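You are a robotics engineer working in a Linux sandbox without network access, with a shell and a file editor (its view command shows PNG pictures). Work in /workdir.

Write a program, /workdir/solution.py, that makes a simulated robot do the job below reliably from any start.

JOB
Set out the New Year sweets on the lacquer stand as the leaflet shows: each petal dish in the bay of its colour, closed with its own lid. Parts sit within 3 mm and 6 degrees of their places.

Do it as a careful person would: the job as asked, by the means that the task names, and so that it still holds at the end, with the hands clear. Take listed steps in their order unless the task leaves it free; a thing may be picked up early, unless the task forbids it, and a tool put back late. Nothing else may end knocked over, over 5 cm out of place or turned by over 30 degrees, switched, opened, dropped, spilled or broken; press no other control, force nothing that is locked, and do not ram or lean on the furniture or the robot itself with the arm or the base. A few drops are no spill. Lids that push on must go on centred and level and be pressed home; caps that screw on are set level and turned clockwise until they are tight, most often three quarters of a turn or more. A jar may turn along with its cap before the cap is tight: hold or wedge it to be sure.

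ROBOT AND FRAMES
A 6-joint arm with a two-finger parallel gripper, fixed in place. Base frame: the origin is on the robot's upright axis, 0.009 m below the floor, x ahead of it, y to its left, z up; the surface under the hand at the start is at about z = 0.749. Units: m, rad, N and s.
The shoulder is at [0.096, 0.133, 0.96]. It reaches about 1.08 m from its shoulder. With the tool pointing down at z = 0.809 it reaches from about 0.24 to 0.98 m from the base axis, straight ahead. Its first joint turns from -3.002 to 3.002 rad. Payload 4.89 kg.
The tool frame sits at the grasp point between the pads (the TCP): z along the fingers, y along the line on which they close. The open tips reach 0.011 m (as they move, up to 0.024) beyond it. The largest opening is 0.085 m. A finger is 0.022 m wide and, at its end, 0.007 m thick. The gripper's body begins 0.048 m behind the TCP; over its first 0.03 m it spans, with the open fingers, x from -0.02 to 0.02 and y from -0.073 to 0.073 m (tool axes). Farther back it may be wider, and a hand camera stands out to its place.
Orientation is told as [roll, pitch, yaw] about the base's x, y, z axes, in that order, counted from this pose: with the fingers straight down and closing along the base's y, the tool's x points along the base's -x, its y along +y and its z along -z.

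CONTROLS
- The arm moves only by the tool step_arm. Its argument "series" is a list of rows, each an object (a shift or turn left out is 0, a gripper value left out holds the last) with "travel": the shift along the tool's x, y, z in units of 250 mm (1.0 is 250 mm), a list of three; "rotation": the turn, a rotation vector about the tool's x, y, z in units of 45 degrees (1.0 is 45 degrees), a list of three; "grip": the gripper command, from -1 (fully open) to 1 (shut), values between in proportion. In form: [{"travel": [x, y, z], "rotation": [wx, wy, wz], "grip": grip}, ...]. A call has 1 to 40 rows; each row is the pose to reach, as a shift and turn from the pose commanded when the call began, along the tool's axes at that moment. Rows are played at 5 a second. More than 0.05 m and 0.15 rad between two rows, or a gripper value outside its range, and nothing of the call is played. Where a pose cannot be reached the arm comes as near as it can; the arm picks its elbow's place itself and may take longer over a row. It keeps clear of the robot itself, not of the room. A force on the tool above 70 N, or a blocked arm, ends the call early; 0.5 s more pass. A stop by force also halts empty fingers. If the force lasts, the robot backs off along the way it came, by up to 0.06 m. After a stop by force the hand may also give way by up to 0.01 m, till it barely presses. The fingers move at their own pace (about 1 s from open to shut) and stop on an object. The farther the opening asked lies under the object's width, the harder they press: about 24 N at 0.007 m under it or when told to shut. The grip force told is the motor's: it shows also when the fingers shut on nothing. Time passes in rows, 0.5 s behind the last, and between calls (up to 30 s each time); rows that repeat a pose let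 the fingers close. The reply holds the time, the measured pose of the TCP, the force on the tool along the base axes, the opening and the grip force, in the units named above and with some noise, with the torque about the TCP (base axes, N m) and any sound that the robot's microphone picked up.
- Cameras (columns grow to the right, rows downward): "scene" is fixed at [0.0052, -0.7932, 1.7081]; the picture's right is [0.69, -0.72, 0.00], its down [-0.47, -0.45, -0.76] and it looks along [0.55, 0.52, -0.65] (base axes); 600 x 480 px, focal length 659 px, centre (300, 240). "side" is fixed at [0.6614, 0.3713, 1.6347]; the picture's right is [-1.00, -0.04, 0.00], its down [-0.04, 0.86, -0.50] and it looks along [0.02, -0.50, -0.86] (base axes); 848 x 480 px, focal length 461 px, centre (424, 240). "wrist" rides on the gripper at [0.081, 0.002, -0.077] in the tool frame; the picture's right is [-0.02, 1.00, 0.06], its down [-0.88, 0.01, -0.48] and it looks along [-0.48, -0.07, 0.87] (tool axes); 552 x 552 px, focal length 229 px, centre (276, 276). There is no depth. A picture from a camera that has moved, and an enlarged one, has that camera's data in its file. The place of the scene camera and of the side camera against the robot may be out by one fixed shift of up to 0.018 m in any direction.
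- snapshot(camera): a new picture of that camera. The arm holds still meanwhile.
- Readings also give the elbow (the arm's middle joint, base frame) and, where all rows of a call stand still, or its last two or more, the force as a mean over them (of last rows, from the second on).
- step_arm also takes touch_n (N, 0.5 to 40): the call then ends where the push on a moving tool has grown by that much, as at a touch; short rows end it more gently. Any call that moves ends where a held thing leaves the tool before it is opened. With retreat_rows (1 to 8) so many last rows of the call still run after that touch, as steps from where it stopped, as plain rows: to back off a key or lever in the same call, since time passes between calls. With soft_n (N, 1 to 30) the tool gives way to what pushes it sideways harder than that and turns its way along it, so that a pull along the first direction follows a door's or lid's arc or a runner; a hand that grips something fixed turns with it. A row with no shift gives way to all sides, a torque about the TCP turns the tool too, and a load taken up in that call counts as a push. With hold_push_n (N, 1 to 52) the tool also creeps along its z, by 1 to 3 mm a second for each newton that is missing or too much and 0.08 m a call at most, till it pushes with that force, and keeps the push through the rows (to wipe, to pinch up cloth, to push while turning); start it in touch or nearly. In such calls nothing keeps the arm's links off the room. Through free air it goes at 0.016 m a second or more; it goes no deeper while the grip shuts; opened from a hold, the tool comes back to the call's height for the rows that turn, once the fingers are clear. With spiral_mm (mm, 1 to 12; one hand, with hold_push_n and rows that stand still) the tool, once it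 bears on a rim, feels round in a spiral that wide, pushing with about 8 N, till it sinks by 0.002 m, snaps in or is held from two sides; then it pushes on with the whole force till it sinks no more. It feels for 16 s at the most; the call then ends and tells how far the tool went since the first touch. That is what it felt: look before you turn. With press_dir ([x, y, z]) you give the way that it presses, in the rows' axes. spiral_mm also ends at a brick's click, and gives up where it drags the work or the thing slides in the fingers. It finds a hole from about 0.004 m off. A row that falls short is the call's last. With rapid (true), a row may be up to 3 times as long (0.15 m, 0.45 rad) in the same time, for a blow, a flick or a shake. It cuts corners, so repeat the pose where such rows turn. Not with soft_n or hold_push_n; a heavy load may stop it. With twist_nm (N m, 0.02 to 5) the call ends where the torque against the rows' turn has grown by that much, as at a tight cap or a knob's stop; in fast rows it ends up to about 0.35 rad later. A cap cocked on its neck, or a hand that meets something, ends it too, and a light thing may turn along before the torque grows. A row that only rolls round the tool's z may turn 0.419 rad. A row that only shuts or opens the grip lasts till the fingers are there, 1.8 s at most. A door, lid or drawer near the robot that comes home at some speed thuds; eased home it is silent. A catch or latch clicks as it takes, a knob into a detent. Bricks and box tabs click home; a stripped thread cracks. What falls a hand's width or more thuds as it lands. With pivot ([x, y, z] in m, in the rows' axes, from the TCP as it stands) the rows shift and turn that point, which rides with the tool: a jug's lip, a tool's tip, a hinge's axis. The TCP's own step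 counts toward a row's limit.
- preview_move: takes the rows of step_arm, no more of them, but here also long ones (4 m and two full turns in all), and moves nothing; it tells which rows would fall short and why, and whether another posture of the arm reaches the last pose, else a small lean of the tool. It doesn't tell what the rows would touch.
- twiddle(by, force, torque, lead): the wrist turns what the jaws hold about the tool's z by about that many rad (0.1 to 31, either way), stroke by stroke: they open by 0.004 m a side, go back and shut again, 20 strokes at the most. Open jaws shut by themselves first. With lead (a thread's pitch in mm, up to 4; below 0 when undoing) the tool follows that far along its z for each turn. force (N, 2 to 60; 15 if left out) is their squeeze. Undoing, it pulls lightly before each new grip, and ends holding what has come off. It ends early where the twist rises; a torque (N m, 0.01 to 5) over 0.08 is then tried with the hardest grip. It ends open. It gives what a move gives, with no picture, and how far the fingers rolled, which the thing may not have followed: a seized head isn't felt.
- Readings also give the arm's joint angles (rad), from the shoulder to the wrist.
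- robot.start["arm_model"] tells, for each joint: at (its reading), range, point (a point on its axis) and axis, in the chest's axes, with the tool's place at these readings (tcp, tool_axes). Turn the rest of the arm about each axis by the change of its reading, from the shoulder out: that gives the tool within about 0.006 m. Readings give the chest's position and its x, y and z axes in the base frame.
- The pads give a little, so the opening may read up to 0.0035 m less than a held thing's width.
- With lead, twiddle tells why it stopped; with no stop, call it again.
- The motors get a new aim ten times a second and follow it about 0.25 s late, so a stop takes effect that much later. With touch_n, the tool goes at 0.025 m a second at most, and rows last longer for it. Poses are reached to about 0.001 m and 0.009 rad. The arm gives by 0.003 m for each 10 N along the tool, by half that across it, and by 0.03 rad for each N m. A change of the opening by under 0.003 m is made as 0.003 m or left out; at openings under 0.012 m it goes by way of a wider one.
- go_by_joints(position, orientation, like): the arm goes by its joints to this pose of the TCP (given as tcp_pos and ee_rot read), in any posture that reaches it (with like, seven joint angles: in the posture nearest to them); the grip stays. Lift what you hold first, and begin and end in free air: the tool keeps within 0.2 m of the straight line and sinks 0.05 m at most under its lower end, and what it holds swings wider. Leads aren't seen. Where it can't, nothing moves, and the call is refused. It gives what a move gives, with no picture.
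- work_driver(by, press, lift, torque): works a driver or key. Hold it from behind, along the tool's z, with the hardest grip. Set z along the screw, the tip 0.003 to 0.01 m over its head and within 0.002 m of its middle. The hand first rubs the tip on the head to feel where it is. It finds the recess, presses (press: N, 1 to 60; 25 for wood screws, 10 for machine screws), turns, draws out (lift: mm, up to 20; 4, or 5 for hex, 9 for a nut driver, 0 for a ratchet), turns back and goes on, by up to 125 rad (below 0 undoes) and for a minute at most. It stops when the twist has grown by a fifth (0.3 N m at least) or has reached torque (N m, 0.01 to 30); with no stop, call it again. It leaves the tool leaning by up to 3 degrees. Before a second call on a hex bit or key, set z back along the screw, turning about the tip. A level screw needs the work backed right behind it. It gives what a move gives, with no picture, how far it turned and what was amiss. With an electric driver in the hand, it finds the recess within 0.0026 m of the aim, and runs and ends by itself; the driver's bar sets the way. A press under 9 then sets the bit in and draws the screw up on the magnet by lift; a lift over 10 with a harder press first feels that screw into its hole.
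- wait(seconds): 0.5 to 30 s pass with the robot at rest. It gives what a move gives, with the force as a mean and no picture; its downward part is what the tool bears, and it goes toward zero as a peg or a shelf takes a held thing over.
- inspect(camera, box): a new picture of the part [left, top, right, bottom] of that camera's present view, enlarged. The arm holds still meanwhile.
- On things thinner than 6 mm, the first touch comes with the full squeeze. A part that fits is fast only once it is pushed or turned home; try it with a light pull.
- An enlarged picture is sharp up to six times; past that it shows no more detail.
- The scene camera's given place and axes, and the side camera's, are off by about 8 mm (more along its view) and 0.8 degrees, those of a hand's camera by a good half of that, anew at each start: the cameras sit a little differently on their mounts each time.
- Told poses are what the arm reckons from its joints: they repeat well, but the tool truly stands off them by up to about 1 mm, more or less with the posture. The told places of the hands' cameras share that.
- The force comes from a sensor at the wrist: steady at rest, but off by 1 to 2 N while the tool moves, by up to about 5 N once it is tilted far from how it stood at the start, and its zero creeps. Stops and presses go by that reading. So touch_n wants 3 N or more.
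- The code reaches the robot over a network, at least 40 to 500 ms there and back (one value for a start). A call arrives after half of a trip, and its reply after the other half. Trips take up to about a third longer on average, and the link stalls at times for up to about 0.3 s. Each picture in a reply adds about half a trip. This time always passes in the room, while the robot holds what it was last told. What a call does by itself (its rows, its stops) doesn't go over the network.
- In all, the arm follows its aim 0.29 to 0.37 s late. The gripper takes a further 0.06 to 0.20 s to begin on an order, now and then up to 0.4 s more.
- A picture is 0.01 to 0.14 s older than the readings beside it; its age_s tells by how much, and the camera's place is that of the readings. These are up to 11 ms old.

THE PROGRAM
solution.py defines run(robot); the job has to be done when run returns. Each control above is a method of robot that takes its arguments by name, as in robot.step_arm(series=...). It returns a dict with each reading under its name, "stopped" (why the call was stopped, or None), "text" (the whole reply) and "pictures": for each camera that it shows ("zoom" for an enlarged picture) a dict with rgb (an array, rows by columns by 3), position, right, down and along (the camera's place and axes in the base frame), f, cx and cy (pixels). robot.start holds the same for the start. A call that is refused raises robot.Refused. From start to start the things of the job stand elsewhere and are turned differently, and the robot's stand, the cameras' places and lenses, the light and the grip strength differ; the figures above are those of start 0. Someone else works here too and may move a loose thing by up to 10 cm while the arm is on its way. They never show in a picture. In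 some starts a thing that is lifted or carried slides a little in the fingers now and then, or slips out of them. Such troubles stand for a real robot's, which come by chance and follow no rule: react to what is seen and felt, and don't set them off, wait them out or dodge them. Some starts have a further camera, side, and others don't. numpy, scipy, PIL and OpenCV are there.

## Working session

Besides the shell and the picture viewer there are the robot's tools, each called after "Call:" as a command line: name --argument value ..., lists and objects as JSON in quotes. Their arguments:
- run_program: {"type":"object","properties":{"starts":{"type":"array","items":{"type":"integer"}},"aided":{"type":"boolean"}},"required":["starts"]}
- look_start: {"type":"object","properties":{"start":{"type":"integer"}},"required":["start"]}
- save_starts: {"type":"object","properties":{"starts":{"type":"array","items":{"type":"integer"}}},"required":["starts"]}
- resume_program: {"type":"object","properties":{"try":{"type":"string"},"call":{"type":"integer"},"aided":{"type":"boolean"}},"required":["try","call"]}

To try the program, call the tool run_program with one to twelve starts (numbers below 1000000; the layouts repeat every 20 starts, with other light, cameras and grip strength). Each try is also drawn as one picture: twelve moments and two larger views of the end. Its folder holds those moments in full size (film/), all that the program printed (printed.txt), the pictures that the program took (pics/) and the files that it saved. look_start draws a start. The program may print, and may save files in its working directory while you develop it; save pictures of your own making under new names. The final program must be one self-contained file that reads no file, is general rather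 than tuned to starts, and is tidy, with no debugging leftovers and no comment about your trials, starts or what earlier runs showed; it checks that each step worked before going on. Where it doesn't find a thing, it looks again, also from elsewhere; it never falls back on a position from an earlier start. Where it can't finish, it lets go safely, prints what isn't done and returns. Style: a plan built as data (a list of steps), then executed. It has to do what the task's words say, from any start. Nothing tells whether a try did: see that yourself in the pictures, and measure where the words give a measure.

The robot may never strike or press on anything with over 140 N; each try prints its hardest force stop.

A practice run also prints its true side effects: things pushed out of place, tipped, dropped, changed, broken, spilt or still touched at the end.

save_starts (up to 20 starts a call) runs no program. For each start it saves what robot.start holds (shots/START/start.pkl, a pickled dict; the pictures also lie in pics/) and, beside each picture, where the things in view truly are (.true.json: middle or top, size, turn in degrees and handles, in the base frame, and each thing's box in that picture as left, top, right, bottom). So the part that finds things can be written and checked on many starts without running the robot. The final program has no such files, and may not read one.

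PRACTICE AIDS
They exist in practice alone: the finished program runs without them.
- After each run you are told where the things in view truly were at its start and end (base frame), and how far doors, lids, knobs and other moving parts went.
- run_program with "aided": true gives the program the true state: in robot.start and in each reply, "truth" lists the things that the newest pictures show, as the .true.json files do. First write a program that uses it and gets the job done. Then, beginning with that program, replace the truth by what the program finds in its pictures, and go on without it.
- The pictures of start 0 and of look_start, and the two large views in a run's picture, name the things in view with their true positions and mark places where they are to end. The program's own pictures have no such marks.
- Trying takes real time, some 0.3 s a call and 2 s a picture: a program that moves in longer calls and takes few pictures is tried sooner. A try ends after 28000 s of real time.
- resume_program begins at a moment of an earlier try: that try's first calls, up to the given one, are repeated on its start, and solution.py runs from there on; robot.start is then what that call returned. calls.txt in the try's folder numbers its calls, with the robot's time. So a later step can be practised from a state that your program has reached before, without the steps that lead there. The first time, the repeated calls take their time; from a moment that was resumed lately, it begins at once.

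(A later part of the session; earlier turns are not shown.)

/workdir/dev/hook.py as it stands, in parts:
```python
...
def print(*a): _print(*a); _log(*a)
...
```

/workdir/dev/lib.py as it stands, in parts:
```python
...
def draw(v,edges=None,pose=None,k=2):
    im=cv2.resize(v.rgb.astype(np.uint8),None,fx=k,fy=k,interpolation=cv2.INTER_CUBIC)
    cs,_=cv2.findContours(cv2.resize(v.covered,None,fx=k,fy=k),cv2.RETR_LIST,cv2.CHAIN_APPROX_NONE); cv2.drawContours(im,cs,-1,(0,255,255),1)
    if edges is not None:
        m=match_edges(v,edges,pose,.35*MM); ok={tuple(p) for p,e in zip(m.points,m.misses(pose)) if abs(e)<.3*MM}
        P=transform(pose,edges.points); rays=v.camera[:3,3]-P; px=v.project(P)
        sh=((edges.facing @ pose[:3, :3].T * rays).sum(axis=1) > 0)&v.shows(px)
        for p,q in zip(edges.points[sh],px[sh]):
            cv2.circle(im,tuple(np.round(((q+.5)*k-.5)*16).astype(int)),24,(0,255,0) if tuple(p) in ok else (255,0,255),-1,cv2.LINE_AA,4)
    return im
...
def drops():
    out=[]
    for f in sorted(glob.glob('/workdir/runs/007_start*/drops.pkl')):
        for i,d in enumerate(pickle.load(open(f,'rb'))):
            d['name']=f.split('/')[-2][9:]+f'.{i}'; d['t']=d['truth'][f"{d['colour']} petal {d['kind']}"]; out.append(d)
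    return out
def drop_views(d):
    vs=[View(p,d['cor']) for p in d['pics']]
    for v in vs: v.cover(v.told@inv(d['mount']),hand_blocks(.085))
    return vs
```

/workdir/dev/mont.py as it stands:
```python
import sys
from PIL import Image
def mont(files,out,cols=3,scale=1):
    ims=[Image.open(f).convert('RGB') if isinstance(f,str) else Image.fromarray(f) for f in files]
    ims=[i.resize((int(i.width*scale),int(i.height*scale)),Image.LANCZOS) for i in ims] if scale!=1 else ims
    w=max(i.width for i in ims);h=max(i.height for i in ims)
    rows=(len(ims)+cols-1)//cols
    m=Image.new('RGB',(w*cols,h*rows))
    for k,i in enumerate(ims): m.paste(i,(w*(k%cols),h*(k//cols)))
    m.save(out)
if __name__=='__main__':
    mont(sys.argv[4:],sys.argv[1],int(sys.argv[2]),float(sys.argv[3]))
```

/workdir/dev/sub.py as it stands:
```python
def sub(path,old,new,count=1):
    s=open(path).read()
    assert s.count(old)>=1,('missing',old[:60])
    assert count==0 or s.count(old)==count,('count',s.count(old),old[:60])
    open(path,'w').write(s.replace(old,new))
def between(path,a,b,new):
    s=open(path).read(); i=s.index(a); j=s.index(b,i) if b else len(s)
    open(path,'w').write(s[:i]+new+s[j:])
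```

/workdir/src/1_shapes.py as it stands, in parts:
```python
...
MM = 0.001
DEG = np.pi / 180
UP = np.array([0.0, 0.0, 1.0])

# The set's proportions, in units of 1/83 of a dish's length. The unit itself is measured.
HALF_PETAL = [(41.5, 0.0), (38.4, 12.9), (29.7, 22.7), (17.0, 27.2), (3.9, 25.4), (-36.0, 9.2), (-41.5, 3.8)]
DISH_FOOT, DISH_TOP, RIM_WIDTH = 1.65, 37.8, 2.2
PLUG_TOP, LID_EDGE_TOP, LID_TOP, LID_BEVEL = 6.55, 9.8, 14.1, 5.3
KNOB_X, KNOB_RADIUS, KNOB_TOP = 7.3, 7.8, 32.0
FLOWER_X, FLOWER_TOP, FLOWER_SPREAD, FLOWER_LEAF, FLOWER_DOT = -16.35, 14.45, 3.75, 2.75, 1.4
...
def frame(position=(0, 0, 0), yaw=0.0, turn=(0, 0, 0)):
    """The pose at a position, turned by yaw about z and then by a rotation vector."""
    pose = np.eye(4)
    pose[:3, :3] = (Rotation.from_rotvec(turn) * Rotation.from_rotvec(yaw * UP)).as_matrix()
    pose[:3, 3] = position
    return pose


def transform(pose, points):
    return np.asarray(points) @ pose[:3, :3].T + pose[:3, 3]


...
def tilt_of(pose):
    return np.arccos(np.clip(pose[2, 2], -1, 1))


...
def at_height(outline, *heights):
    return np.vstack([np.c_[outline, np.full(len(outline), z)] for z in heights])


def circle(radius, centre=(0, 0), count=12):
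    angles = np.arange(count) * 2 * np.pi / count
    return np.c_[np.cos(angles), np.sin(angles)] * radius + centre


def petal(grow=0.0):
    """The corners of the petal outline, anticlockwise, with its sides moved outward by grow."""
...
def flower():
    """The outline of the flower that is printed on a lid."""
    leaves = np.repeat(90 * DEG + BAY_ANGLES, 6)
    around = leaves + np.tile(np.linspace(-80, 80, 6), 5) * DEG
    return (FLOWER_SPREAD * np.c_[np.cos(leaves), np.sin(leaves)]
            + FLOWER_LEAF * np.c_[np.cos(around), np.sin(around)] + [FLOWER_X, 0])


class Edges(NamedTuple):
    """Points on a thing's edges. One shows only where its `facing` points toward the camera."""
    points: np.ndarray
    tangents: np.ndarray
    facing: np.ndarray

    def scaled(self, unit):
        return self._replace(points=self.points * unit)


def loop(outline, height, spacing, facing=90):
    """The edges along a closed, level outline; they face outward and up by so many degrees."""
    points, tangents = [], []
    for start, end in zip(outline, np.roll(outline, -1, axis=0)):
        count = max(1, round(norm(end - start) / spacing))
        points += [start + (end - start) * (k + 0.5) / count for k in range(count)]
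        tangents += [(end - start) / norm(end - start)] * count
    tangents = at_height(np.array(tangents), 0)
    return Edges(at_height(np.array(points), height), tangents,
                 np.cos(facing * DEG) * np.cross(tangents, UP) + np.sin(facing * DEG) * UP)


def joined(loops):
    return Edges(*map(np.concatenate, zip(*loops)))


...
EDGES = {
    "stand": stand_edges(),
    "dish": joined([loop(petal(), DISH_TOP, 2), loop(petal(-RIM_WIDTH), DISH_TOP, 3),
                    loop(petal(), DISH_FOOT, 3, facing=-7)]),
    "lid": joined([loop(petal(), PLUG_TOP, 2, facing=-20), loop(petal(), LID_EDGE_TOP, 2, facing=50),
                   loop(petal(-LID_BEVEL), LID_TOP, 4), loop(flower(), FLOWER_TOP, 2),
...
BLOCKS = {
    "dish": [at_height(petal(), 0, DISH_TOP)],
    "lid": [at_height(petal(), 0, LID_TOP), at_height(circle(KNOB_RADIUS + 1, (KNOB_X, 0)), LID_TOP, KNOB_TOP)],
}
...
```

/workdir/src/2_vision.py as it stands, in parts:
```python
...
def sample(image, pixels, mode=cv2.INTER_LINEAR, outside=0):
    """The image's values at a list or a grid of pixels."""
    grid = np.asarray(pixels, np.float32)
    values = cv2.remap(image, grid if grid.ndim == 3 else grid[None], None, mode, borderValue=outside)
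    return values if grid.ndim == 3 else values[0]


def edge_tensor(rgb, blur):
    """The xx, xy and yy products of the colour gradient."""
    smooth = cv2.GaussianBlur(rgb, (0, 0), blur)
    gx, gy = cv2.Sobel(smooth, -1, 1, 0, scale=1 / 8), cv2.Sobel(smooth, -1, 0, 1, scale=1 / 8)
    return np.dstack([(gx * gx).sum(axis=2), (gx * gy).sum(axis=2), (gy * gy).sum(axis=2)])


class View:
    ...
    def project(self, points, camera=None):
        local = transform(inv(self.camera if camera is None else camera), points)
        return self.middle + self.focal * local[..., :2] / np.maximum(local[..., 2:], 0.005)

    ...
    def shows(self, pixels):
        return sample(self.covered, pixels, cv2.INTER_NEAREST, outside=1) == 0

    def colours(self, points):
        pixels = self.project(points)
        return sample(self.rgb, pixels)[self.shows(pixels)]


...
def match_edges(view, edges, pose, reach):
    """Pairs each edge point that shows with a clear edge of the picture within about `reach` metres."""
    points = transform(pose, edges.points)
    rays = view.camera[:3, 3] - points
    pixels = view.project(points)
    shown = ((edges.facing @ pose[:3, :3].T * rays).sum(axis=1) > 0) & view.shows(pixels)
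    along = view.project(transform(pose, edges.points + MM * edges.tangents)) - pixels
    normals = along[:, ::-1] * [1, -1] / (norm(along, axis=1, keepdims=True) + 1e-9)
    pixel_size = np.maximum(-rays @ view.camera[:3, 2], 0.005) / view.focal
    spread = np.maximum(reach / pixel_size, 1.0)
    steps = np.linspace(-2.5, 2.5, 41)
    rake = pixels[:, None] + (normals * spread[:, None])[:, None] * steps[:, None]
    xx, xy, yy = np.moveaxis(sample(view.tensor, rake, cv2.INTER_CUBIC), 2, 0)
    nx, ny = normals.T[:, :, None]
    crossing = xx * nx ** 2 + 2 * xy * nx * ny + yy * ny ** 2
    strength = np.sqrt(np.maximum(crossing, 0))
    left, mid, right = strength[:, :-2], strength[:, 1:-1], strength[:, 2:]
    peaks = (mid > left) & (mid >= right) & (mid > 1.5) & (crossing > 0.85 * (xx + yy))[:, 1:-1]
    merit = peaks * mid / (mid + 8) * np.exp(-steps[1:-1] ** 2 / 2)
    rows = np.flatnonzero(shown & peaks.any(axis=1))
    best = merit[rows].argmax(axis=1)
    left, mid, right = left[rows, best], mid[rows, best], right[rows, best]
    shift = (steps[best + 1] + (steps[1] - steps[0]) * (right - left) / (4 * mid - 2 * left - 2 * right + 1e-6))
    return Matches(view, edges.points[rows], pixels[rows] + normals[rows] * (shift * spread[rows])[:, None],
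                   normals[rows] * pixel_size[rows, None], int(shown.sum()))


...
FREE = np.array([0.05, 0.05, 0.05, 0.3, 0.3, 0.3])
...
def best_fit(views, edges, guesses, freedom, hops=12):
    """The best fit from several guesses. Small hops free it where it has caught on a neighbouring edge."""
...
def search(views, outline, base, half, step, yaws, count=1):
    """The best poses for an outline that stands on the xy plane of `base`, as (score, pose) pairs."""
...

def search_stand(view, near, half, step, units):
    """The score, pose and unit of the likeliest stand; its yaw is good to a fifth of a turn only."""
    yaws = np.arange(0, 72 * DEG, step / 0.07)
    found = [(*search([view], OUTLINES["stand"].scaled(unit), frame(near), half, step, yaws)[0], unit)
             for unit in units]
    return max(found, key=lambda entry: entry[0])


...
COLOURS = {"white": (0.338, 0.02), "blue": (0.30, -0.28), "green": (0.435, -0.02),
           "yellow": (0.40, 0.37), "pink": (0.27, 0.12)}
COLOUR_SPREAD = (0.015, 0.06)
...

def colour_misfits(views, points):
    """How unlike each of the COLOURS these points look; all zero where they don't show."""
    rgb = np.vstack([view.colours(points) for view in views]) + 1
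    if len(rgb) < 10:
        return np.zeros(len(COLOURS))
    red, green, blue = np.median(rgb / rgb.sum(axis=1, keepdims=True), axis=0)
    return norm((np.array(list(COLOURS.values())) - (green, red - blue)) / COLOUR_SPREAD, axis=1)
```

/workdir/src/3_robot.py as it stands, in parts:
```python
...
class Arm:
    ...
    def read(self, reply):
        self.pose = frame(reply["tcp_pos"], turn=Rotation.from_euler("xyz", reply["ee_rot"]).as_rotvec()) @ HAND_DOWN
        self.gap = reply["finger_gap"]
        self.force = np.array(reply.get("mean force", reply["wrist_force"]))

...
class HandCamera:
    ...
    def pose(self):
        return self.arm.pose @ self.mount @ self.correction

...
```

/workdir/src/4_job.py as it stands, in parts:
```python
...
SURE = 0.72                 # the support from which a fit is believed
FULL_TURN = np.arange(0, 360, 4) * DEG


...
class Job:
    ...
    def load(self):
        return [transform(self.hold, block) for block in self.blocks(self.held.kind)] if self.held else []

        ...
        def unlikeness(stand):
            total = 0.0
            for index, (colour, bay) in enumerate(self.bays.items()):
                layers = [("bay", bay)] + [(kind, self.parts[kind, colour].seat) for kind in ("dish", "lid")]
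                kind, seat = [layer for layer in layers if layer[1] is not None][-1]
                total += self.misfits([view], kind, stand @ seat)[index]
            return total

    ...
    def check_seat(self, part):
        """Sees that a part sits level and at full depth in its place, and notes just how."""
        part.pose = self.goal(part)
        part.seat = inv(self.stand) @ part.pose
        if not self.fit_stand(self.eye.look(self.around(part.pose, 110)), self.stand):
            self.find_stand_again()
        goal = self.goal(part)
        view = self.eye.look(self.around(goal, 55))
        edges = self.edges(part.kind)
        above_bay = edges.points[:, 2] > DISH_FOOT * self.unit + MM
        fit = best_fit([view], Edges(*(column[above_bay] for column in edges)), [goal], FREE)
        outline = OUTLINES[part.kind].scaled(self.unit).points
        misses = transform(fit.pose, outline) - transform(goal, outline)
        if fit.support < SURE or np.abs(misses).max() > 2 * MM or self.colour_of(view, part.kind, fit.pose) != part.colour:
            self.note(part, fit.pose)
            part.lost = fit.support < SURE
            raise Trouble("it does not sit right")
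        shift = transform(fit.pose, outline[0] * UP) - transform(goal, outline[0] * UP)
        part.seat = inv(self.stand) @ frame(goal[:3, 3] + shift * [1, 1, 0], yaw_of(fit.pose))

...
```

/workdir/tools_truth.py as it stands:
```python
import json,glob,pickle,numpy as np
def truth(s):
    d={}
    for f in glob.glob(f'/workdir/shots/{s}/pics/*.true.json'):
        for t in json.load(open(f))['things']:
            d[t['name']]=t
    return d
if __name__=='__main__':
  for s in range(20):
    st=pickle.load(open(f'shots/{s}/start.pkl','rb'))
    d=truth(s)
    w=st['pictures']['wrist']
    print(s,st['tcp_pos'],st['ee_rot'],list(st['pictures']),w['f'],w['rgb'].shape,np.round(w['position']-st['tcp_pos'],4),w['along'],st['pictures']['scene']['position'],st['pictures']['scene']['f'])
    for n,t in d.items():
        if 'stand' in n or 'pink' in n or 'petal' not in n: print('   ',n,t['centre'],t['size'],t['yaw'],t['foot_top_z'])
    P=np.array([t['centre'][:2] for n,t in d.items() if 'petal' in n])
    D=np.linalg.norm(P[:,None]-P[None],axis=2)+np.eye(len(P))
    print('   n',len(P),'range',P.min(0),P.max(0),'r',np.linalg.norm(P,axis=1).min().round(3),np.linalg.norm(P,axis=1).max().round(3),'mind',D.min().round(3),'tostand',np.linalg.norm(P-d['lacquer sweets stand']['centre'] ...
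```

View /tmp/a.png

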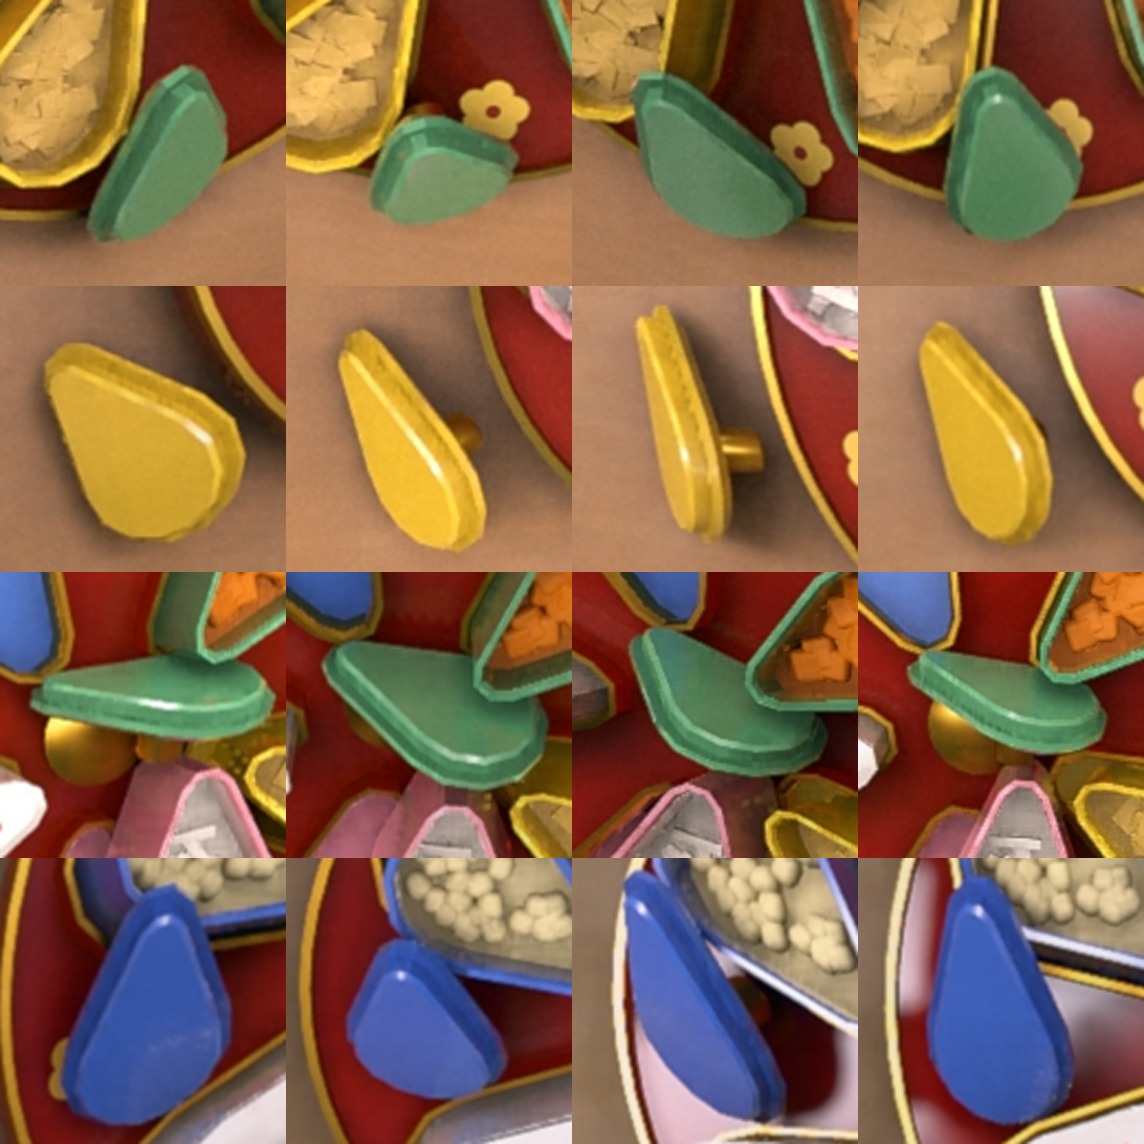

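```bash
cd /workdir && grep -B8 -A3 "does not sit" runs/007_start9/log.txt | cut -c1-170; grep -h "check_seat" runs/00[67]*/{log,printed}.txt 2>/dev/null| awk '{print $5}' | sort -n | head -12 | tr '\n' ' '; echo; grep -h "fit fit_stand" runs/00[67]*/{log,printed}.txt 2>/dev/null| awk '{print $5}' | sort -n | head -12 | tr '\n' ' '; echo;  grep -h "fit fit_askew" runs/00[67]*/{log,printed}.txt 2>/dev/null| awk '{print $5}' | sort -n | head -12 | tr '\n' ' '; echo; grep -h "fit sight" runs/00[67]*/{log,printed}.txt 2>/dev/null| awk '{print $5}' | sort -n | head -16 | tr '\n' ' '; grep "press False" runs/00[67]*/{log,printed}.txt; grep -h "grasp twist" runs/00[67]*/{log,printed}.txt | awk '$9<3 || $7>0' | head -20; grep "left the tool" runs/007*/log.txt | cut -c1-150
```

```text
[111 164s]    fit fit_stand 0.86 [583.7, 87.7, 741.7] yaw 53.2 tilt 0.0
[112 164s]    fit fit_askew 1.0 [582.9, 13.7, 771.4] yaw -90.9 tilt 0.1
[112 164s]   hold [12.4, -4.2, 36.0] [21.0, -0.1, 0.1] gap 0.0491 ([0.583, 0.013, 0.788], -91.0, 0)
[112 164s]   press before err [0.13, 0.55, 14.71] [0.21, 0.1, -0.12] F [0.7, -0.1, -0.2]
[113 168s]    stopped: stopped in row 16: the force on the tool changed by as much  [0.3, 0.4, 0.2] 0.0491
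[113 168s]   press True err [0.06, 0.42, -0.1] [0.0, 0.05, -0.12] F [0.3, 0.4, 0.2]
[116 171s]    fit fit_stand 0.94 [583.6, 87.8, 741.7] yaw 53.2 tilt 0.0
[117 171s]    fit check_seat 0.99 [582.6, 14.2, 756.6] yaw -91.1 tilt 0.4
[117 171s] Setting out the green dish: it does not sit right.
[119 175s]   grasp twist -21.0 lean 0.0 room 13.9
[121 177s]    fit sight 0.96 [582.5, 14.2, 756.8] yaw -91.2 tilt 0.4
[124 181s]    fit sight 0.9 [582.7, 14.1, 756.8] yaw -91.1 tilt 0.4
0.87 0.88 0.89 0.9 0.91 0.91 0.91 0.91 0.92 0.92 0.93 0.93 
0.78 0.78 0.79 0.79 0.8 0.8 0.8 0.8 0.8 0.8 0.81 0.81 
0.75 0.77 0.8 0.83 0.84 0.84 0.86 0.89 0.9 0.9 0.91 0.91 
0.0 0.0 0.11 0.15 0.15 0.2 0.88 0.89 0.9 0.9 0.9 0.9 0.91 0.91 0.91 0.91 runs/007_start7/log.txt:[99 157s]   press False err [0.15, 0.1, 4.11] [0.22, 0.03, 0.07] F [0.4, -0.4, -1.7]
runs/007_start7/log.txt:[127 195s]   press False err [-0.16, -0.43, 5.17] [0.16, -0.12, 0.09] F [-0.3, -0.6, -1.6]
[94 150s]   grasp twist 21.0 lean 0.0 room 1.6
[54 89s]   grasp twist 0.0 lean 0.0 room -0.9
[111 167s]   grasp twist 21.0 lean 5.0 room 4.1
[131 199s]   grasp twist -21.0 lean 10.0 room 4.0
[56 97s]   grasp twist 21.0 lean 0.0 room 2.7
[144 230s]   grasp twist -21.0 lean 5.0 room 1.6
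[77 135s]   grasp twist -21.0 lean 0.0 room 2.4
[115 178s]   grasp twist 21.0 lean 0.0 room -0.7
[76 118s]   grasp twist 21.0 lean 5.0 room 0.8
[115 178s]   grasp twist -21.0 lean 5.0 room 2.7
[57 92s]   grasp twist -21.0 lean 0.0 room 0.6
[97 142s]   grasp twist -21.0 lean 0.0 room -0.5
[138 196s]   grasp twist 21.0 lean 5.0 room 2.3
[74 114s]   grasp twist 21.0 lean 0.0 room 0.4
[72 130s]   grasp twist -21.0 lean 5.0 room 3.9
[91 161s]   grasp twist 21.0 lean 0.0 room 1.0
[79 137s]   grasp twist 0.0 lean 0.0 room -1.6
[527 929s]   grasp twist -21.0 lean 15.0 room 11.1
[546 960s]   grasp twist 60.0 lean 5.0 room 16.0
runs/007_start13/log.txt:[85 149s]    stopped: stopped in row 5: the held thing left the tool; the commande [-0.1, 1.1, -0.1] 0.0312
runs/007_start13/log.txt:[85 149s] Setting out the blue dish: a move ended early (stopped in row 5: the held thing left the tool; the commanded pose i
```

```bash
cd /workdir && grep -B3 -A3 "press False" runs/007_start7/log.txt | cut -c1-150; grep -A1 -E "fit_askew 0\.(7|8)" runs/00[67]*/{log,printed}.txt | cut -c1-170 | head -30
```

```text
[98 154s]   hold [13.7, 0.2, 36.3] [0.3, 0.0, -0.3] gap 0.0525 ([0.435, 0.269, 0.797], -132.0, 0)
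[98 154s]   press before err [-0.18, 0.04, 15.18] [0.11, 0.32, 0.07] F [-0.1, -0.5, -1.6]
[99 157s]    stopped: stopped in row 12: the force on the tool changed by as much  [0.4, -0.4, -1.7] 0.0525
[99 157s]   press False err [0.15, 0.1, 4.11] [0.22, 0.03, 0.07] F [0.4, -0.4, -1.7]
[102 160s]    fit fit_stand 0.96 [487.1, 326.1, 748.2] yaw 12.0 tilt 0.0
[103 160s]    fit fit_askew 1.0 [436.7, 268.9, 821.2] yaw -132.4 tilt 2.3
[103 160s]   hold [14.5, 0.2, 35.7] [0.3, 2.2, -0.2] gap 0.0525 ([0.436, 0.268, 0.839], -132.0, 2)
--
[126 192s]   hold [12.1, -4.4, 36.6] [21.3, 0.2, -0.3] gap 0.0521 ([0.416, 0.357, 0.798], 156.0, 1)
[126 192s]   press before err [-0.52, 0.41, 15.16] [0.2, 0.3, -0.32] F [-0.6, -0.1, -1.7]
[127 195s]    stopped: stopped in row 10: the force on the tool changed by as much  [-0.3, -0.6, -1.6] 0.0521
[127 195s]   press False err [-0.16, -0.43, 5.17] [0.16, -0.12, 0.09] F [-0.3, -0.6, -1.6]
[130 198s]    fit fit_stand 0.88 [486.8, 326.1, 748.2] yaw 12.0 tilt 0.0
[131 198s]    fit fit_askew 0.97 [416.1, 357.9, 820.9] yaw 156.2 tilt 0.1
[131 198s]   hold [12.1, -4.3, 36.6] [21.3, 0.3, -0.2] gap 0.0521 ([0.416, 0.357, 0.839], 156.0, 1)
runs/007_start10/log.txt:[59 102s]    fit fit_askew 0.84 [203.3, 509.7, 748.3] yaw -177.4 tilt 2.3
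runs/007_start10/log.txt-[59 102s]    fit fit_askew 0.99 [201.9, 508.8, 748.4] yaw -176.0 tilt 0.1
--
runs/007_start11/log.txt:[138 208s]    fit fit_askew 0.8 [909.0, -165.6, 750.3] yaw 64.6 tilt 2.9
runs/007_start11/log.txt-[138 208s]    fit fit_askew 0.95 [909.8, -164.8, 749.6] yaw 64.3 tilt 0.1
--
runs/007_start12/log.txt:[152 244s]    fit fit_askew 0.75 [107.2, 846.3, 731.1] yaw 166.0 tilt 2.9
runs/007_start12/log.txt-[152 244s]    fit fit_askew 0.99 [107.4, 846.9, 730.6] yaw 167.1 tilt 0.1
--
runs/007_start12/log.txt:[156 250s]    fit fit_askew 0.77 [386.7, 543.6, 800.3] yaw -177.2 tilt 2.1
runs/007_start12/log.txt-[156 250s]    fit fit_askew 0.96 [387.0, 544.1, 800.1] yaw -176.2 tilt 2.3
--
runs/007_start7/log.txt:[177 251s]    fit fit_askew 0.84 [426.2, 586.9, 747.9] yaw 28.0 tilt 2.4
runs/007_start7/log.txt-[177 251s]    fit fit_askew 0.94 [427.3, 588.4, 748.1] yaw 29.1 tilt 0.0
--
runs/006_start0/printed.txt:[180 274s]    fit fit_askew 0.89 [667.2, -200.5, 823.5] yaw -81.3 tilt 0.2
runs/006_start0/printed.txt-[180 274s]   hold [7.7, -0.2, 41.5] [0.0, 0.2, 0.6] gap 0.0156 ([0.667, -0.201, 0.839], -81.0, 0)
--
runs/006_start5/printed.txt:[386 647s]    fit fit_askew 0.83 [341.6, 425.9, 767.6] yaw 154.9 tilt 2.3
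runs/006_start5/printed.txt:[386 647s]    fit fit_askew 0.86 [344.0, 424.3, 770.7] yaw 156.8 tilt 2.6
runs/006_start5/printed.txt-[386 647s]   hold [13.5, 5.4, 36.8] [-19.9, 2.2, 1.0] gap 0.049 ([0.343, 0.425, 0.788], 156.0, 0)
```

```bash
cd /workdir && nproc && PYTHONPATH=dev python3 - <<'E'
from sub import *
p='src/1_shapes.py'
sub(p,'PLUG_TOP, LID_EDGE_TOP, LID_TOP, LID_BEVEL = 6.55, 9.8, 14.1, 5.3','PLUG_INSET, PLUG_TOP, LID_EDGE_TOP, LID_TOP, LID_BEVEL = 2.9, 6.55, 9.8, 14.1, 5.3')
sub(p,'DISH_FOOT, DISH_TOP, RIM_WIDTH =','CHAMFER, DISH_TOP, RIM_WIDTH =')
sub(p,'''One shows only where its `facing` points toward the camera."""''','''One shows where either of its two `facing` points toward the camera."""''')
between(p,'def loop(','def joined','''def loop(outline, height, spacing, facing=(90, 90)):
    """The edges along a closed, level outline; they face outward and up by so many degrees."""
    points, tangents = [], []
    for start, end in zip(outline, np.roll(outline, -1, axis=0)):
        count = max(1, round(norm(end - start) / spacing))
        points += [start + (end - start) * (k + 0.5) / count for k in range(count)]
        tangents += [(end - start) / norm(end - start)] * count
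    tangents = at_height(np.array(tangents), 0)
    normals = [np.cos(angle * DEG) * np.cross(tangents, UP) + np.sin(angle * DEG) * UP for angle in facing]
    return Edges(at_height(np.array(points), height), tangents, np.stack(normals, axis=1))


''')
between(p,'''    "dish": joined([loop(petal(), DISH_TOP, 2), loop(petal(-RIM''','}\n','''    "dish": joined([loop(petal(), DISH_TOP, 2, (90, 0)), loop(petal(-RIM_WIDTH), DISH_TOP, 3),
                    loop(petal(), CHAMFER, 3, (-7, -45))]),
    "lid": joined([loop(petal(-PLUG_INSET), CHAMFER, 3, (-70, -70)), loop(petal(), PLUG_TOP, 2, (-20, -20)),
                   loop(petal(), LID_EDGE_TOP, 2, (50, 0)), loop(petal(-LID_BEVEL), LID_TOP, 4),
                   loop(flower(), FLOWER_TOP, 2), loop(circle(FLOWER_DOT, (FLOWER_X, 0), 8), FLOWER_TOP, 2)]),
''')
sub(p,'''        return self._replace(points=self.points * unit)
''','''        return self._replace(points=self.points * unit)

    def only(self, rows):
        return Edges(*(column[rows] for column in self))
''')
p='src/2_vision.py'
sub(p,'''((edges.facing @ pose[:3, :3].T * rays).sum(axis=1) > 0) & view.shows(pixels)''','''(edges.facing @ pose[:3, :3].T @ rays[:, :, None] > 0).any(axis=(1, 2)) & view.shows(pixels)''')
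sub('dev/lib.py','((edges.facing @ pose[:3, :3].T * rays).sum(axis=1) > 0)','(edges.facing @ pose[:3, :3].T @ rays[:, :, None] > 0).any(axis=(1, 2))')
sub('src/4_job.py','''        above_bay = edges.points[:, 2] > DISH_FOOT * self.unit + MM
        fit = best_fit([view], Edges(*(column[above_bay] for column in edges)), [goal], FREE)''','''        fit = best_fit([view], edges.only(edges.points[:, 2] > CHAMFER * self.unit + MM), [goal], FREE)''')
sub(p,'''def search_stand(''','''def slanted_petals(view, unit, near, half):
    """Poses, at any slant, in which a petal outline would account for edges of one picture."""
    outline = loop(petal(), 0, 2.5).scaled(unit)
    lens = np.array([[view.focal, 0, view.middle[0]], [0, view.focal, view.middle[1]], [0, 0, 1]])
    poses = []
    for narrowing, ways in ((0, 1), (0.1, 3), (0.2, 5), (0.3, 7), (0.4, 9), (0.5, 11)):
        for way, height in product(at_height(circle(1, count=ways), 0), (0.015, 0.04, 0.065, 0.09)):
            squash = np.eye(3) - narrowing * np.outer(way, way)
            tangents = outline.tangents @ squash
            shape = Edges(outline.points @ squash, tangents / norm(tangents, axis=1, keepdims=True), None)
            for _, flat in search([view], shape, frame(near + height * UP), half, 2.5 * MM, FULL_TURN[::2], 4):
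                pixels = view.project(transform(flat, shape.points))
                _, turns, shifts, _ = cv2.solvePnPGeneric(outline.points, pixels, lens, None, flags=cv2.SOLVEPNP_IPPE)
                poses += [view.camera @ frame(shift[:, 0], turn=turn[:, 0])
                          for turn, shift in zip(turns, shifts) if np.isfinite(turn).all()]
    return np.array(poses)


def agreement(view, tensor, edges, poses):
    """For each of many poses, how well a thing's edges run along those of a picture."""
    turns, shifts = poses[:, :3, :3], poses[:, None, :3, 3]
    pixels, ahead = (view.project(points @ turns.swapaxes(1, 2) + shifts)
                     for points in (edges.points, edges.points + MM * edges.tangents))
    ny, nx = np.moveaxis((ahead - pixels) * [-1, 1], 2, 0)
    xx, xy, yy = np.moveaxis(sample(tensor, pixels), 2, 0)
    alike = ((xx - yy) * (nx ** 2 - ny ** 2) + 4 * xy * nx * ny) / (nx ** 2 + ny ** 2 + 1e-9)
    rays = (view.camera[:3, 3] - shifts) @ turns - edges.points
    shown = (np.einsum("efk,pek->pef", edges.facing, rays) > 0).any(axis=2)
    return (alike * shown).sum(axis=1) / (shown.sum(axis=1) + 1)


def search_tumbled(views, kind, unit, near, half):
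    """Likely poses of a part that may lie any way round: a shrinking crowd of guesses climbs to them."""
    edges = EDGES[kind].scaled(unit).only(slice(None, None, 3))
    petals = np.concatenate([slanted_petals(view, unit, near, half) for view in views])
    bottom, top = np.multiply((CHAMFER, DISH_TOP) if kind == "dish" else (PLUG_TOP, LID_EDGE_TOP), unit)
    ways = [frame(turn=(flip, 0, 0)) @ frame(-height * UP) for flip in (0, np.pi) for height in (bottom, top)]
    poses = np.concatenate([petals @ way for way in ways])
    tensors = []
    for view in views:
        blur = 1.2 * MM * view.focal / norm(view.camera[:3, 3] - near)
        tensor = edge_tensor(view.rgb, blur)
        power = tensor[..., 0] + tensor[..., 2]
        tensors.append(tensor / (power + cv2.GaussianBlur(power, (0, 0), 3 * blur) + 5 / blur ** 2)[..., None])
    chance, scores = np.random.default_rng(0), None
    for crowd, reach in zip(np.geomspace(4000, 100, 60).astype(int), np.geomspace(1, 0.2, 60)):
        trials = poses.copy()
        if scores is not None:
            trials[:, :3, :3] = Rotation.from_rotvec(chance.normal(0, reach, (len(poses), 3)) * [0.1, 0.1, 0.03]).as_matrix() @ poses[:, :3, :3]
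            trials[:, :3, 3] += chance.normal(0, reach, (len(poses), 3)) * [2 * MM, 2 * MM, 6 * MM]
        tried = sum(agreement(view, tensor, edges, trials) for view, tensor in zip(views, tensors))
        scores = tried if scores is None else np.maximum(scores, tried)
        poses[tried >= scores] = trials[tried >= scores]
        best = np.argsort(-scores)[:crowd]
        poses, scores = poses[best], scores[best]
    return poses, scores


def search_stand(''')
sub('src/4_job.py','FULL_TURN = np.arange(0, 360, 4) * DEG\n','')
sub('src/1_shapes.py','UP = np.array([0.0, 0.0, 1.0])\n','UP = np.array([0.0, 0.0, 1.0])\nFULL_TURN = np.arange(0, 360, 4) * DEG\n')
E
cat > dev/t_pet.py <<'E'
import os; os.environ['OMP_NUM_THREADS']=os.environ['OPENBLAS_NUM_THREADS']='1'
exec(open('/workdir/dev/lib.py').read()); cv2.setNumThreads(1)
from multiprocessing import Pool
D=[d for d in drops() if d['name'] not in('4.1','7.0')]
def f(i):
    d=D[i]; t=time.time(); P=[slanted_petals(v,d['unit'],d['spot'],.18) for v in drop_views(d)]
    return d['name'],P,time.time()-t
if __name__=='__main__':
    R=Pool(os.cpu_count()).map(f,range(len(D))); print(np.mean([r[2] for r in R])); pickle.dump({r[0]:r[1] for r in R},open('/tmp/pet.pkl','wb'))
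E
time python3 dev/t_pet.py
```

```text
2
8.551307876904806
real	2m52.277s
user	5m6.447s
sys	0m0.352s
```

```bash
cd /workdir && cat > dev/t_tum.py <<'E'
import os; os.environ['OMP_NUM_THREADS']=os.environ['OPENBLAS_NUM_THREADS']='1'
exec(open('/workdir/dev/lib.py').read()); cv2.setNumThreads(1)
from multiprocessing import Pool
D=[d for d in drops() if d['name'] not in('4.1','7.0')]; PET=pickle.load(open('/tmp/pet.pkl','rb'))
def f(i):
    global slanted_petals
    d=D[i]; t=time.time(); vs=drop_views(d); u=d['unit']
    c=np.array([0,0,(DISH_TOP if d['kind']=='dish' else KNOB_TOP)/2*u]); tc=np.array(d['t']['centre'])
    it=iter(PET[d['name']])
    def slanted_petals(v,*a):
        P=next(it); return P[norm(v.project(P[:,:3,3])-v.project(tc),axis=1)<45]
    n=[int((norm(v.project(P[:,:3,3])-v.project(tc),axis=1)<45).sum()) for v,P in zip(vs,PET[d['name']])]
    poses,sc=search_tumbled(vs,d['kind'],u,d['spot'],.18)
    fit=best_fit(vs,EDGES[d['kind']].scaled(u),poses[:10],FREE)
    s=f"{d['name']} {d['kind']} {d['colour']} n {n} sc {sc[0]/4:.2f} sup {fit.support:.2f} err {norm(transform(fit.pose,c)-tc)*1e3:.1f} tilt {tilt_of(fit.pose)/DEG:.0f}/{d['t']['tilt']} {time.time()-t:.0f}s"
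    return s,d['name'],fit.pose
if __name__=='__main__':
    R=Pool(2).map(f,range(len(D))); print('\n'.join(r[0] for r in R)); pickle.dump({r[1]:r[2] for r in R},open('/tmp/fitted.pkl','wb'))
E
time python3 dev/t_tum.py
```

```text
10.0 lid blue n [102, 161, 145, 168] sc 0.49 sup 0.54 err 1.2 tilt 29/29 7s
10.1 lid green n [182, 116, 104, 156] sc 0.46 sup 0.62 err 0.7 tilt 26/26 6s
10.2 lid yellow n [124, 92, 134, 120] sc 0.50 sup 0.62 err 1.4 tilt 1/0 6s
10.3 lid pink n [32, 26, 246, 194] sc 0.49 sup 0.57 err 2.0 tilt 13/13 6s
11.0 lid blue n [240, 234, 230, 230] sc 0.57 sup 0.83 err 0.7 tilt 0/0 7s
11.1 lid green n [73, 10, 61, 44] sc 0.42 sup 0.53 err 0.6 tilt 141/140 4s
11.2 lid yellow n [282, 192, 184, 272] sc 0.48 sup 0.65 err 1.7 tilt 129/129 7s
11.3 lid pink n [218, 132, 218, 216] sc 0.56 sup 0.68 err 1.3 tilt 1/0 7s
12.0 dish yellow n [210, 178, 200, 200] sc 0.54 sup 0.89 err 1.3 tilt 169/11 5s
12.1 dish pink n [180, 84, 200, 116] sc 0.56 sup 0.92 err 1.7 tilt 179/0 4s
12.2 lid green n [68, 34, 40, 60] sc 0.46 sup 0.62 err 1.3 tilt 106/105 4s
13.0 dish yellow n [112, 122, 196, 174] sc 0.58 sup 0.88 err 1.7 tilt 180/0 4s
13.1 dish pink n [272, 284, 264, 254] sc 0.58 sup 0.85 err 0.8 tilt 179/0 5s
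13.2 lid blue n [268, 238, 120, 216] sc 0.60 sup 0.80 err 1.5 tilt 20/20 7s
13.3 lid green n [180, 6, 206, 108] sc 0.53 sup 0.79 err 1.5 tilt 8/8 6s
14.0 dish yellow n [56, 60, 84, 106] sc 0.57 sup 0.90 err 2.1 tilt 156/24 3s
14.1 dish pink n [246, 143, 148, 132] sc 0.61 sup 0.83 err 2.2 tilt 179/0 5s
14.2 lid blue n [81, 86, 82, 28] sc 0.47 sup 0.45 err 0.6 tilt 141/141 5s
14.3 lid green n [204, 184, 194, 222] sc 0.62 sup 0.79 err 0.8 tilt 1/0 7s
17.0 dish yellow n [106, 104, 216, 196] sc 0.56 sup 0.87 err 1.9 tilt 152/28 4s
17.1 dish pink n [220, 240, 172, 178] sc 0.52 sup 0.88 err 0.2 tilt 10/10 5s
17.2 lid blue n [88, 58, 70, 84] sc 0.57 sup 0.86 err 1.5 tilt 0/0 5s
17.3 lid green n [10, 30, 34, 0] sc 0.48 sup 0.72 err 1.2 tilt 40/40 2s
4.0 lid blue n [296, 214, 66, 150] sc 0.55 sup 0.75 err 0.9 tilt 28/29 7s
4.2 lid yellow n [103, 190, 266, 184] sc 0.55 sup 0.75 err 0.6 tilt 32/32 7s
4.3 lid pink n [106, 170, 230, 214] sc 0.57 sup 0.73 err 1.2 tilt 30/31 7s
6.0 lid green n [94, 136, 192, 118] sc 0.54 sup 0.73 err 0.9 tilt 26/26 6s
6.1 lid yellow n [48, 78, 34, 20] sc 0.51 sup 0.73 err 0.3 tilt 37/37 4s
6.2 lid pink n [16, 0, 20, 10] sc 0.32 sup 0.67 err 1.1 tilt 50/49 2s
7.1 lid green n [20, 112, 122, 120] sc 0.48 sup 0.72 err 1.4 tilt 24/24 5s
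7.2 lid yellow n [152, 8, 48, 134] sc 0.46 sup 0.69 err 1.1 tilt 42/42 5s
7.3 lid pink n [146, 198, 284, 174] sc 0.55 sup 0.81 err 1.9 tilt 0/0 7s
9.0 lid blue n [142, 126, 222, 208] sc 0.53 sup 0.61 err 0.7 tilt 0/0 7s
9.1 lid green n [18, 80, 87, 16] sc 0.47 sup 0.71 err 0.9 tilt 48/47 4s
9.2 lid yellow n [192, 236, 236, 218] sc 0.59 sup 0.94 err 1.2 tilt 1/0 7s
9.3 lid pink n [246, 166, 166, 182] sc 0.57 sup 0.81 err 0.8 tilt 11/11 7s
real	1m51.075s
user	3m10.122s
sys	0m8.199s
```

```bash
cd /workdir && cp /tmp/fitted.pkl dev/fitted.pkl && cp /tmp/pet.pkl dev/pet.pkl && PYTHONPATH=dev python3 - <<'E'
from sub import *
p='src/2_vision.py'
between(p,'def agreement(','def search_stand(','''def unexplained_edges(view, near, known):
    """The picture's edge tensor, evened out in strength and damped round the known edge points."""
    blur = 1.2 * MM * view.focal / norm(view.camera[:3, 3] - near)
    tensor = edge_tensor(view.rgb, blur)
    power = tensor[..., 0] + tensor[..., 2]
    weight = np.float32(view.covered == 0)
    for column, row in view.project(known).round().astype(int).tolist():
        cv2.circle(weight, (column, row), round(1.8 * blur), 0.3, -1)
    return tensor * (weight / (power + cv2.GaussianBlur(power, (0, 0), 3 * blur) + 5 / blur ** 2))[..., None]


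def agreement(view, tensor, edges, poses):
    """For each of many poses, how well a thing's edges run along those of a picture."""
    turns, shifts = poses[:, :3, :3], poses[:, None, :3, 3]
    pixels, ahead = (view.project(points @ turns.swapaxes(1, 2) + shifts)
                     for points in (edges.points, edges.points + MM * edges.tangents))
    ny, nx = np.moveaxis((ahead - pixels) * [-1, 1], 2, 0)
    xx, xy, yy = np.moveaxis(sample(tensor, pixels), 2, 0)
    alike = ((xx - yy) * (nx ** 2 - ny ** 2) + 4 * xy * nx * ny) / (nx ** 2 + ny ** 2 + 1e-9)
    rays = (view.camera[:3, 3] - shifts) @ turns - edges.points
    shown = (np.einsum("efk,pek->pef", edges.facing, rays) > 0).any(axis=2)
    return 2 * (alike * shown).mean(axis=1) / (shown.mean(axis=1) + 1)


def search_tumbled(views, kind, unit, near, half, known):
    """The score and pose of a part that may lie any way up: a shrinking crowd of guesses climbs to it."""
    def rated(poses):
        return np.mean([agreement(view, tensor, edges, poses) for view, tensor in zip(views, tensors)], axis=0)

    edges = EDGES[kind].scaled(unit).only(slice(None, None, 3))
    tensors = [unexplained_edges(view, near, known) for view in views]
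    petals = np.concatenate([slanted_petals(view, unit, near, half) for view in views])
    heights = (CHAMFER, DISH_TOP) if kind == "dish" else (PLUG_TOP, LID_EDGE_TOP)
    crowd = np.concatenate([petals @ frame(turn=(flip, 0, 0)) @ frame(-height * unit * UP)
                            for flip, height in product((0, np.pi), heights)])
    scores, chance = rated(crowd), np.random.default_rng(0)
    for count, stride in zip(np.geomspace(5000, 100, 60).astype(int), np.geomspace(1, 0.2, 60)):
        best = np.argsort(-scores)[:count]
        crowd, scores, trials = crowd[best], scores[best], crowd[best]
        shifts, turns = chance.normal(0, stride, (2, len(crowd), 3))
        trials[:, :3, 3] += shifts * [2 * MM, 2 * MM, 6 * MM]
        trials[:, :3, :3] = Rotation.from_rotvec(turns * [0.1, 0.1, 0.03]).as_matrix() @ trials[:, :3, :3]
        tried = rated(trials)
        crowd[tried > scores], scores = trials[tried > scores], np.maximum(scores, tried)
    return scores.max(), crowd[scores.argmax()]


''')
E
cat > dev/t_tum.py <<'E'
import os; os.environ['OMP_NUM_THREADS']=os.environ['OPENBLAS_NUM_THREADS']='1'
exec(open('/workdir/dev/lib.py').read()); cv2.setNumThreads(1)
from multiprocessing import Pool
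D=[d for d in drops() if d['name'] not in('4.1','7.0')]; PET=pickle.load(open('/workdir/dev/pet.pkl','rb')); FIT=pickle.load(open('/workdir/dev/fitted.pkl','rb'))
def f(i):
    global slanted_petals
    d=D[i]; t=time.time(); vs=drop_views(d); u=d['unit']
    c=np.array([0,0,(DISH_TOP if d['kind']=='dish' else KNOB_TOP)/2*u]); tc=np.array(d['t']['centre'])
    def slanted_petals(v,*a): return PET[d['name']][vs.index(v)]
    th=[('stand',d['stand'])]+[(k,P) for k,_,P in d['known']]+[(e['kind'],FIT[e['name']]) for e in D[:i] if e['name'].split('.')[0]==d['name'].split('.')[0]]
    K=lambda th:np.vstack([transform(P,EDGES[k].points*u) for k,P in th])
    sc,pose=search_tumbled(vs,d['kind'],u,d['spot'],.18,K(th))
    fit=best_fit(vs,EDGES[d['kind']].scaled(u),[pose],FREE)
    s=f"{d['name']} {d['kind']} {d['colour']} sc {sc:.2f} err {norm(transform(pose,c)-tc)*1e3:.1f} tilt {tilt_of(pose)/DEG:.0f} | sup {fit.support:.2f} err {norm(transform(fit.pose,c)-tc)*1e3:.1f} tilt {tilt_of(fit.pose)/DEG:.0f}/{d['t']['tilt']} {time.time()-t:.0f}s"
    if i%2==0:
        sc2,p2=search_tumbled(vs,d['kind'],u,d['spot'],.18,K(th+[(d['kind'],FIT[d['name']])])); s+=f" absent {sc2:.2f} {best_fit(vs,EDGES[d['kind']].scaled(u),[p2],FREE).support:.2f}"
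    return s
if __name__=='__main__':
    print('\n'.join(Pool(2).map(f,range(len(D)))))
E
time python3 dev/t_tum.py
```

```text
10.0 lid blue sc 0.27 err 1.0 tilt 30 | sup 0.53 err 1.3 tilt 29/29 9s absent 0.18 0.34
10.1 lid green sc 0.26 err 0.7 tilt 29 | sup 0.62 err 0.7 tilt 26/26 9s
10.2 lid yellow sc 0.32 err 1.6 tilt 1 | sup 0.62 err 1.5 tilt 1/0 9s absent 0.19 0.34
10.3 lid pink sc 0.35 err 2.0 tilt 13 | sup 0.57 err 2.1 tilt 13/13 9s
11.0 lid blue sc 0.41 err 0.7 tilt 2 | sup 0.83 err 0.7 tilt 0/0 9s absent 0.20 0.38
11.1 lid green sc 0.27 err 15.5 tilt 38 | sup 0.42 err 15.9 tilt 38/140 9s
11.2 lid yellow sc 0.32 err 17.7 tilt 43 | sup 0.52 err 17.5 tilt 48/129 9s absent 0.18 0.36
11.3 lid pink sc 0.42 err 1.8 tilt 4 | sup 0.69 err 1.3 tilt 1/0 9s
12.0 dish yellow sc 0.55 err 257.5 tilt 128 | sup 0.80 err 279.6 tilt 132/11 6s absent 0.51 0.80
12.1 dish pink sc 0.40 err 1.0 tilt 1 | sup 0.83 err 0.9 tilt 0/0 6s
12.2 lid green sc 0.28 err 2.2 tilt 103 | sup 0.61 err 1.3 tilt 106/105 9s absent 0.25 0.45
13.0 dish yellow sc 0.40 err 1.7 tilt 1 | sup 0.80 err 0.5 tilt 0/0 6s
13.1 dish pink sc 0.45 err 3.2 tilt 2 | sup 0.83 err 1.4 tilt 0/0 6s absent 0.27 0.65
13.2 lid blue sc 0.42 err 1.0 tilt 22 | sup 0.80 err 1.5 tilt 20/20 9s
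13.3 lid green sc 0.28 err 2.3 tilt 14 | sup 0.79 err 1.5 tilt 8/8 9s absent 0.19 0.31
14.0 dish yellow sc 0.43 err 0.9 tilt 22 | sup 0.79 err 0.7 tilt 24/24 6s
14.1 dish pink sc 0.42 err 1.1 tilt 0 | sup 0.79 err 0.9 tilt 0/0 6s absent 0.27 0.35
14.2 lid blue sc 0.30 err 1.0 tilt 141 | sup 0.45 err 0.6 tilt 141/141 9s
14.3 lid green sc 0.42 err 0.8 tilt 1 | sup 0.79 err 0.8 tilt 1/0 9s absent 0.19 0.36
17.0 dish yellow sc 0.43 err 0.7 tilt 29 | sup 0.79 err 0.4 tilt 28/28 6s
17.1 dish pink sc 0.40 err 1.7 tilt 13 | sup 0.88 err 0.2 tilt 10/10 6s absent 0.33 0.81
17.2 lid blue sc 0.35 err 2.0 tilt 3 | sup 0.86 err 1.5 tilt 0/0 9s
17.3 lid green sc 0.33 err 1.0 tilt 39 | sup 0.72 err 1.2 tilt 40/40 9s absent 0.25 0.52
4.0 lid blue sc 0.41 err 0.7 tilt 29 | sup 0.75 err 0.9 tilt 28/29 9s
4.2 lid yellow sc 0.40 err 1.0 tilt 33 | sup 0.75 err 0.6 tilt 32/32 9s absent 0.18 0.39
4.3 lid pink sc 0.41 err 0.9 tilt 32 | sup 0.73 err 1.2 tilt 30/31 9s
6.0 lid green sc 0.39 err 1.5 tilt 25 | sup 0.73 err 0.9 tilt 26/26 9s absent 0.22 0.49
6.1 lid yellow sc 0.31 err 0.4 tilt 35 | sup 0.73 err 0.3 tilt 37/37 9s
6.2 lid pink sc 0.28 err 160.6 tilt 174 | sup 0.57 err 160.8 tilt 176/49 9s absent 0.27 0.56
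7.1 lid green sc 0.27 err 1.0 tilt 24 | sup 0.71 err 1.4 tilt 24/24 9s
7.2 lid yellow sc 0.32 err 1.0 tilt 43 | sup 0.69 err 1.1 tilt 42/42 9s absent 0.17 0.45
7.3 lid pink sc 0.33 err 1.8 tilt 3 | sup 0.81 err 1.9 tilt 0/0 9s
9.0 lid blue sc 0.39 err 1.8 tilt 4 | sup 0.61 err 0.7 tilt 0/0 9s absent 0.18 0.35
9.1 lid green sc 0.32 err 1.6 tilt 47 | sup 0.71 err 0.9 tilt 48/47 9s
9.2 lid yellow sc 0.43 err 1.2 tilt 4 | sup 0.94 err 1.2 tilt 1/0 8s absent 0.18 0.33
9.3 lid pink sc 0.36 err 1.4 tilt 10 | sup 0.81 err 0.8 tilt 11/11 9s
real	4m14.802s
user	7m3.645s
sys	0m22.134s
```

```bash
cd /workdir && PYTHONPATH=dev python3 - <<'E'
from sub import *
p='src/2_vision.py'
sub(p,'''    """For each of many poses, how well a thing's edges run along those of a picture."""
    turns, shifts = poses[:, :3, :3], poses[:, None, :3, 3]
    pixels, ahead = (view.project(points @ turns.swapaxes(1, 2) + shifts)
                     for points in (edges.points, edges.points + MM * edges.tangents))''','''    """For each of many poses, how well a part's edges run along a picture's, and how blank its underside looks."""
    turns, shifts = poses[:, :3, :3], poses[:, None, :3, 3]
    pixels, ahead, blank = (view.project(points @ turns.swapaxes(1, 2) + shifts)
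                            for points in (edges.points, edges.points + MM * edges.tangents, underside))''')
sub(p,'def agreement(view, tensor, edges, poses):','def agreement(view, tensor, edges, underside, poses):')
sub(p,'''    return 2 * (alike * shown).mean(axis=1) / (shown.mean(axis=1) + 1)''','''    from_below = np.clip(-3 * rays[:, 0, 2] / norm(rays[:, 0], axis=1) - 0.6, 0, 1)
    busy = sample(tensor, blank)[..., ::2].sum(axis=2).mean(axis=1) - 0.2
    return (alike * shown).sum(axis=1) / (shown.sum(axis=1) + 1) - from_below * np.maximum(busy, 0)''')
sub(p,'''        return np.mean([agreement(view, tensor, edges, poses) for view, tensor in zip(views, tensors)], axis=0)
''','''        lowest = (poses[:, 2, :3] @ corners.T).min(axis=1) + poses[:, 2, 3] - near[2]
        return np.mean([agreement(view, tensor, edges, underside, poses) for view, tensor in zip(views, tensors)],
                       axis=0) * (lowest > -0.006) * (lowest < 0.08)
''')
sub(p,'''    tensors = [unexpl''','''    underside = at_height(np.vstack([0.3 * petal(), 0.6 * petal()]), 0) * unit
    corners = np.vstack(BLOCKS[kind]) * unit
    tensors = [unexpl''')
between(p,'def colour_misfits',None,'''def unlikeness(rgb):
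    """How unlike each of the COLOURS a colour is, along a new last axis."""
    red, green, blue = np.moveaxis((rgb + 1) / (rgb + 1).sum(axis=-1, keepdims=True), -1, 0)
    shade = np.stack([green, red - blue], axis=-1)[..., None, :]
    return norm((shade - list(COLOURS.values())) / COLOUR_SPREAD, axis=-1)


def colour_misfits(views, points):
    """How unlike each of the COLOURS these points look; all zero where they don't show."""
    rgb = np.vstack([view.colours(points) for view in views])
    return np.median(unlikeness(rgb), axis=0) if len(rgb) >= 10 else np.zeros(len(COLOURS))


def cover_other_colours(view, colour, margin):
    """Covers all that is farther than a margin of pixels from anything of about this colour."""
    alike = unlikeness(cv2.GaussianBlur(view.rgb, (0, 0), 1))[..., list(COLOURS).index(colour)] < 3
    alike = cv2.morphologyEx(np.uint8(alike), cv2.MORPH_OPEN, np.ones((3, 3)))
    view.covered[cv2.distanceTransform(1 - alike, cv2.DIST_L2, 3) > margin] = 1


''')
E
cat > /tmp/v.py <<'E'
exec(open('/workdir/dev/lib.py').read())
ims=[]
for d in drops():
  if d['name'] in('12.0','6.2','13.1','17.1','13.3','17.2','14.3','12.1'):
   for v in drop_views(d)[::3]:
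    cover_other_colours(v,d['colour'],14); ims.append(cv2.resize((v.rgb*(1-.7*v.covered[...,None])).astype(np.uint8),(300,300)))
mont(ims,'/tmp/a.png',4,1)
E
python3 /tmp/v.py
```

```text
(no output)
```

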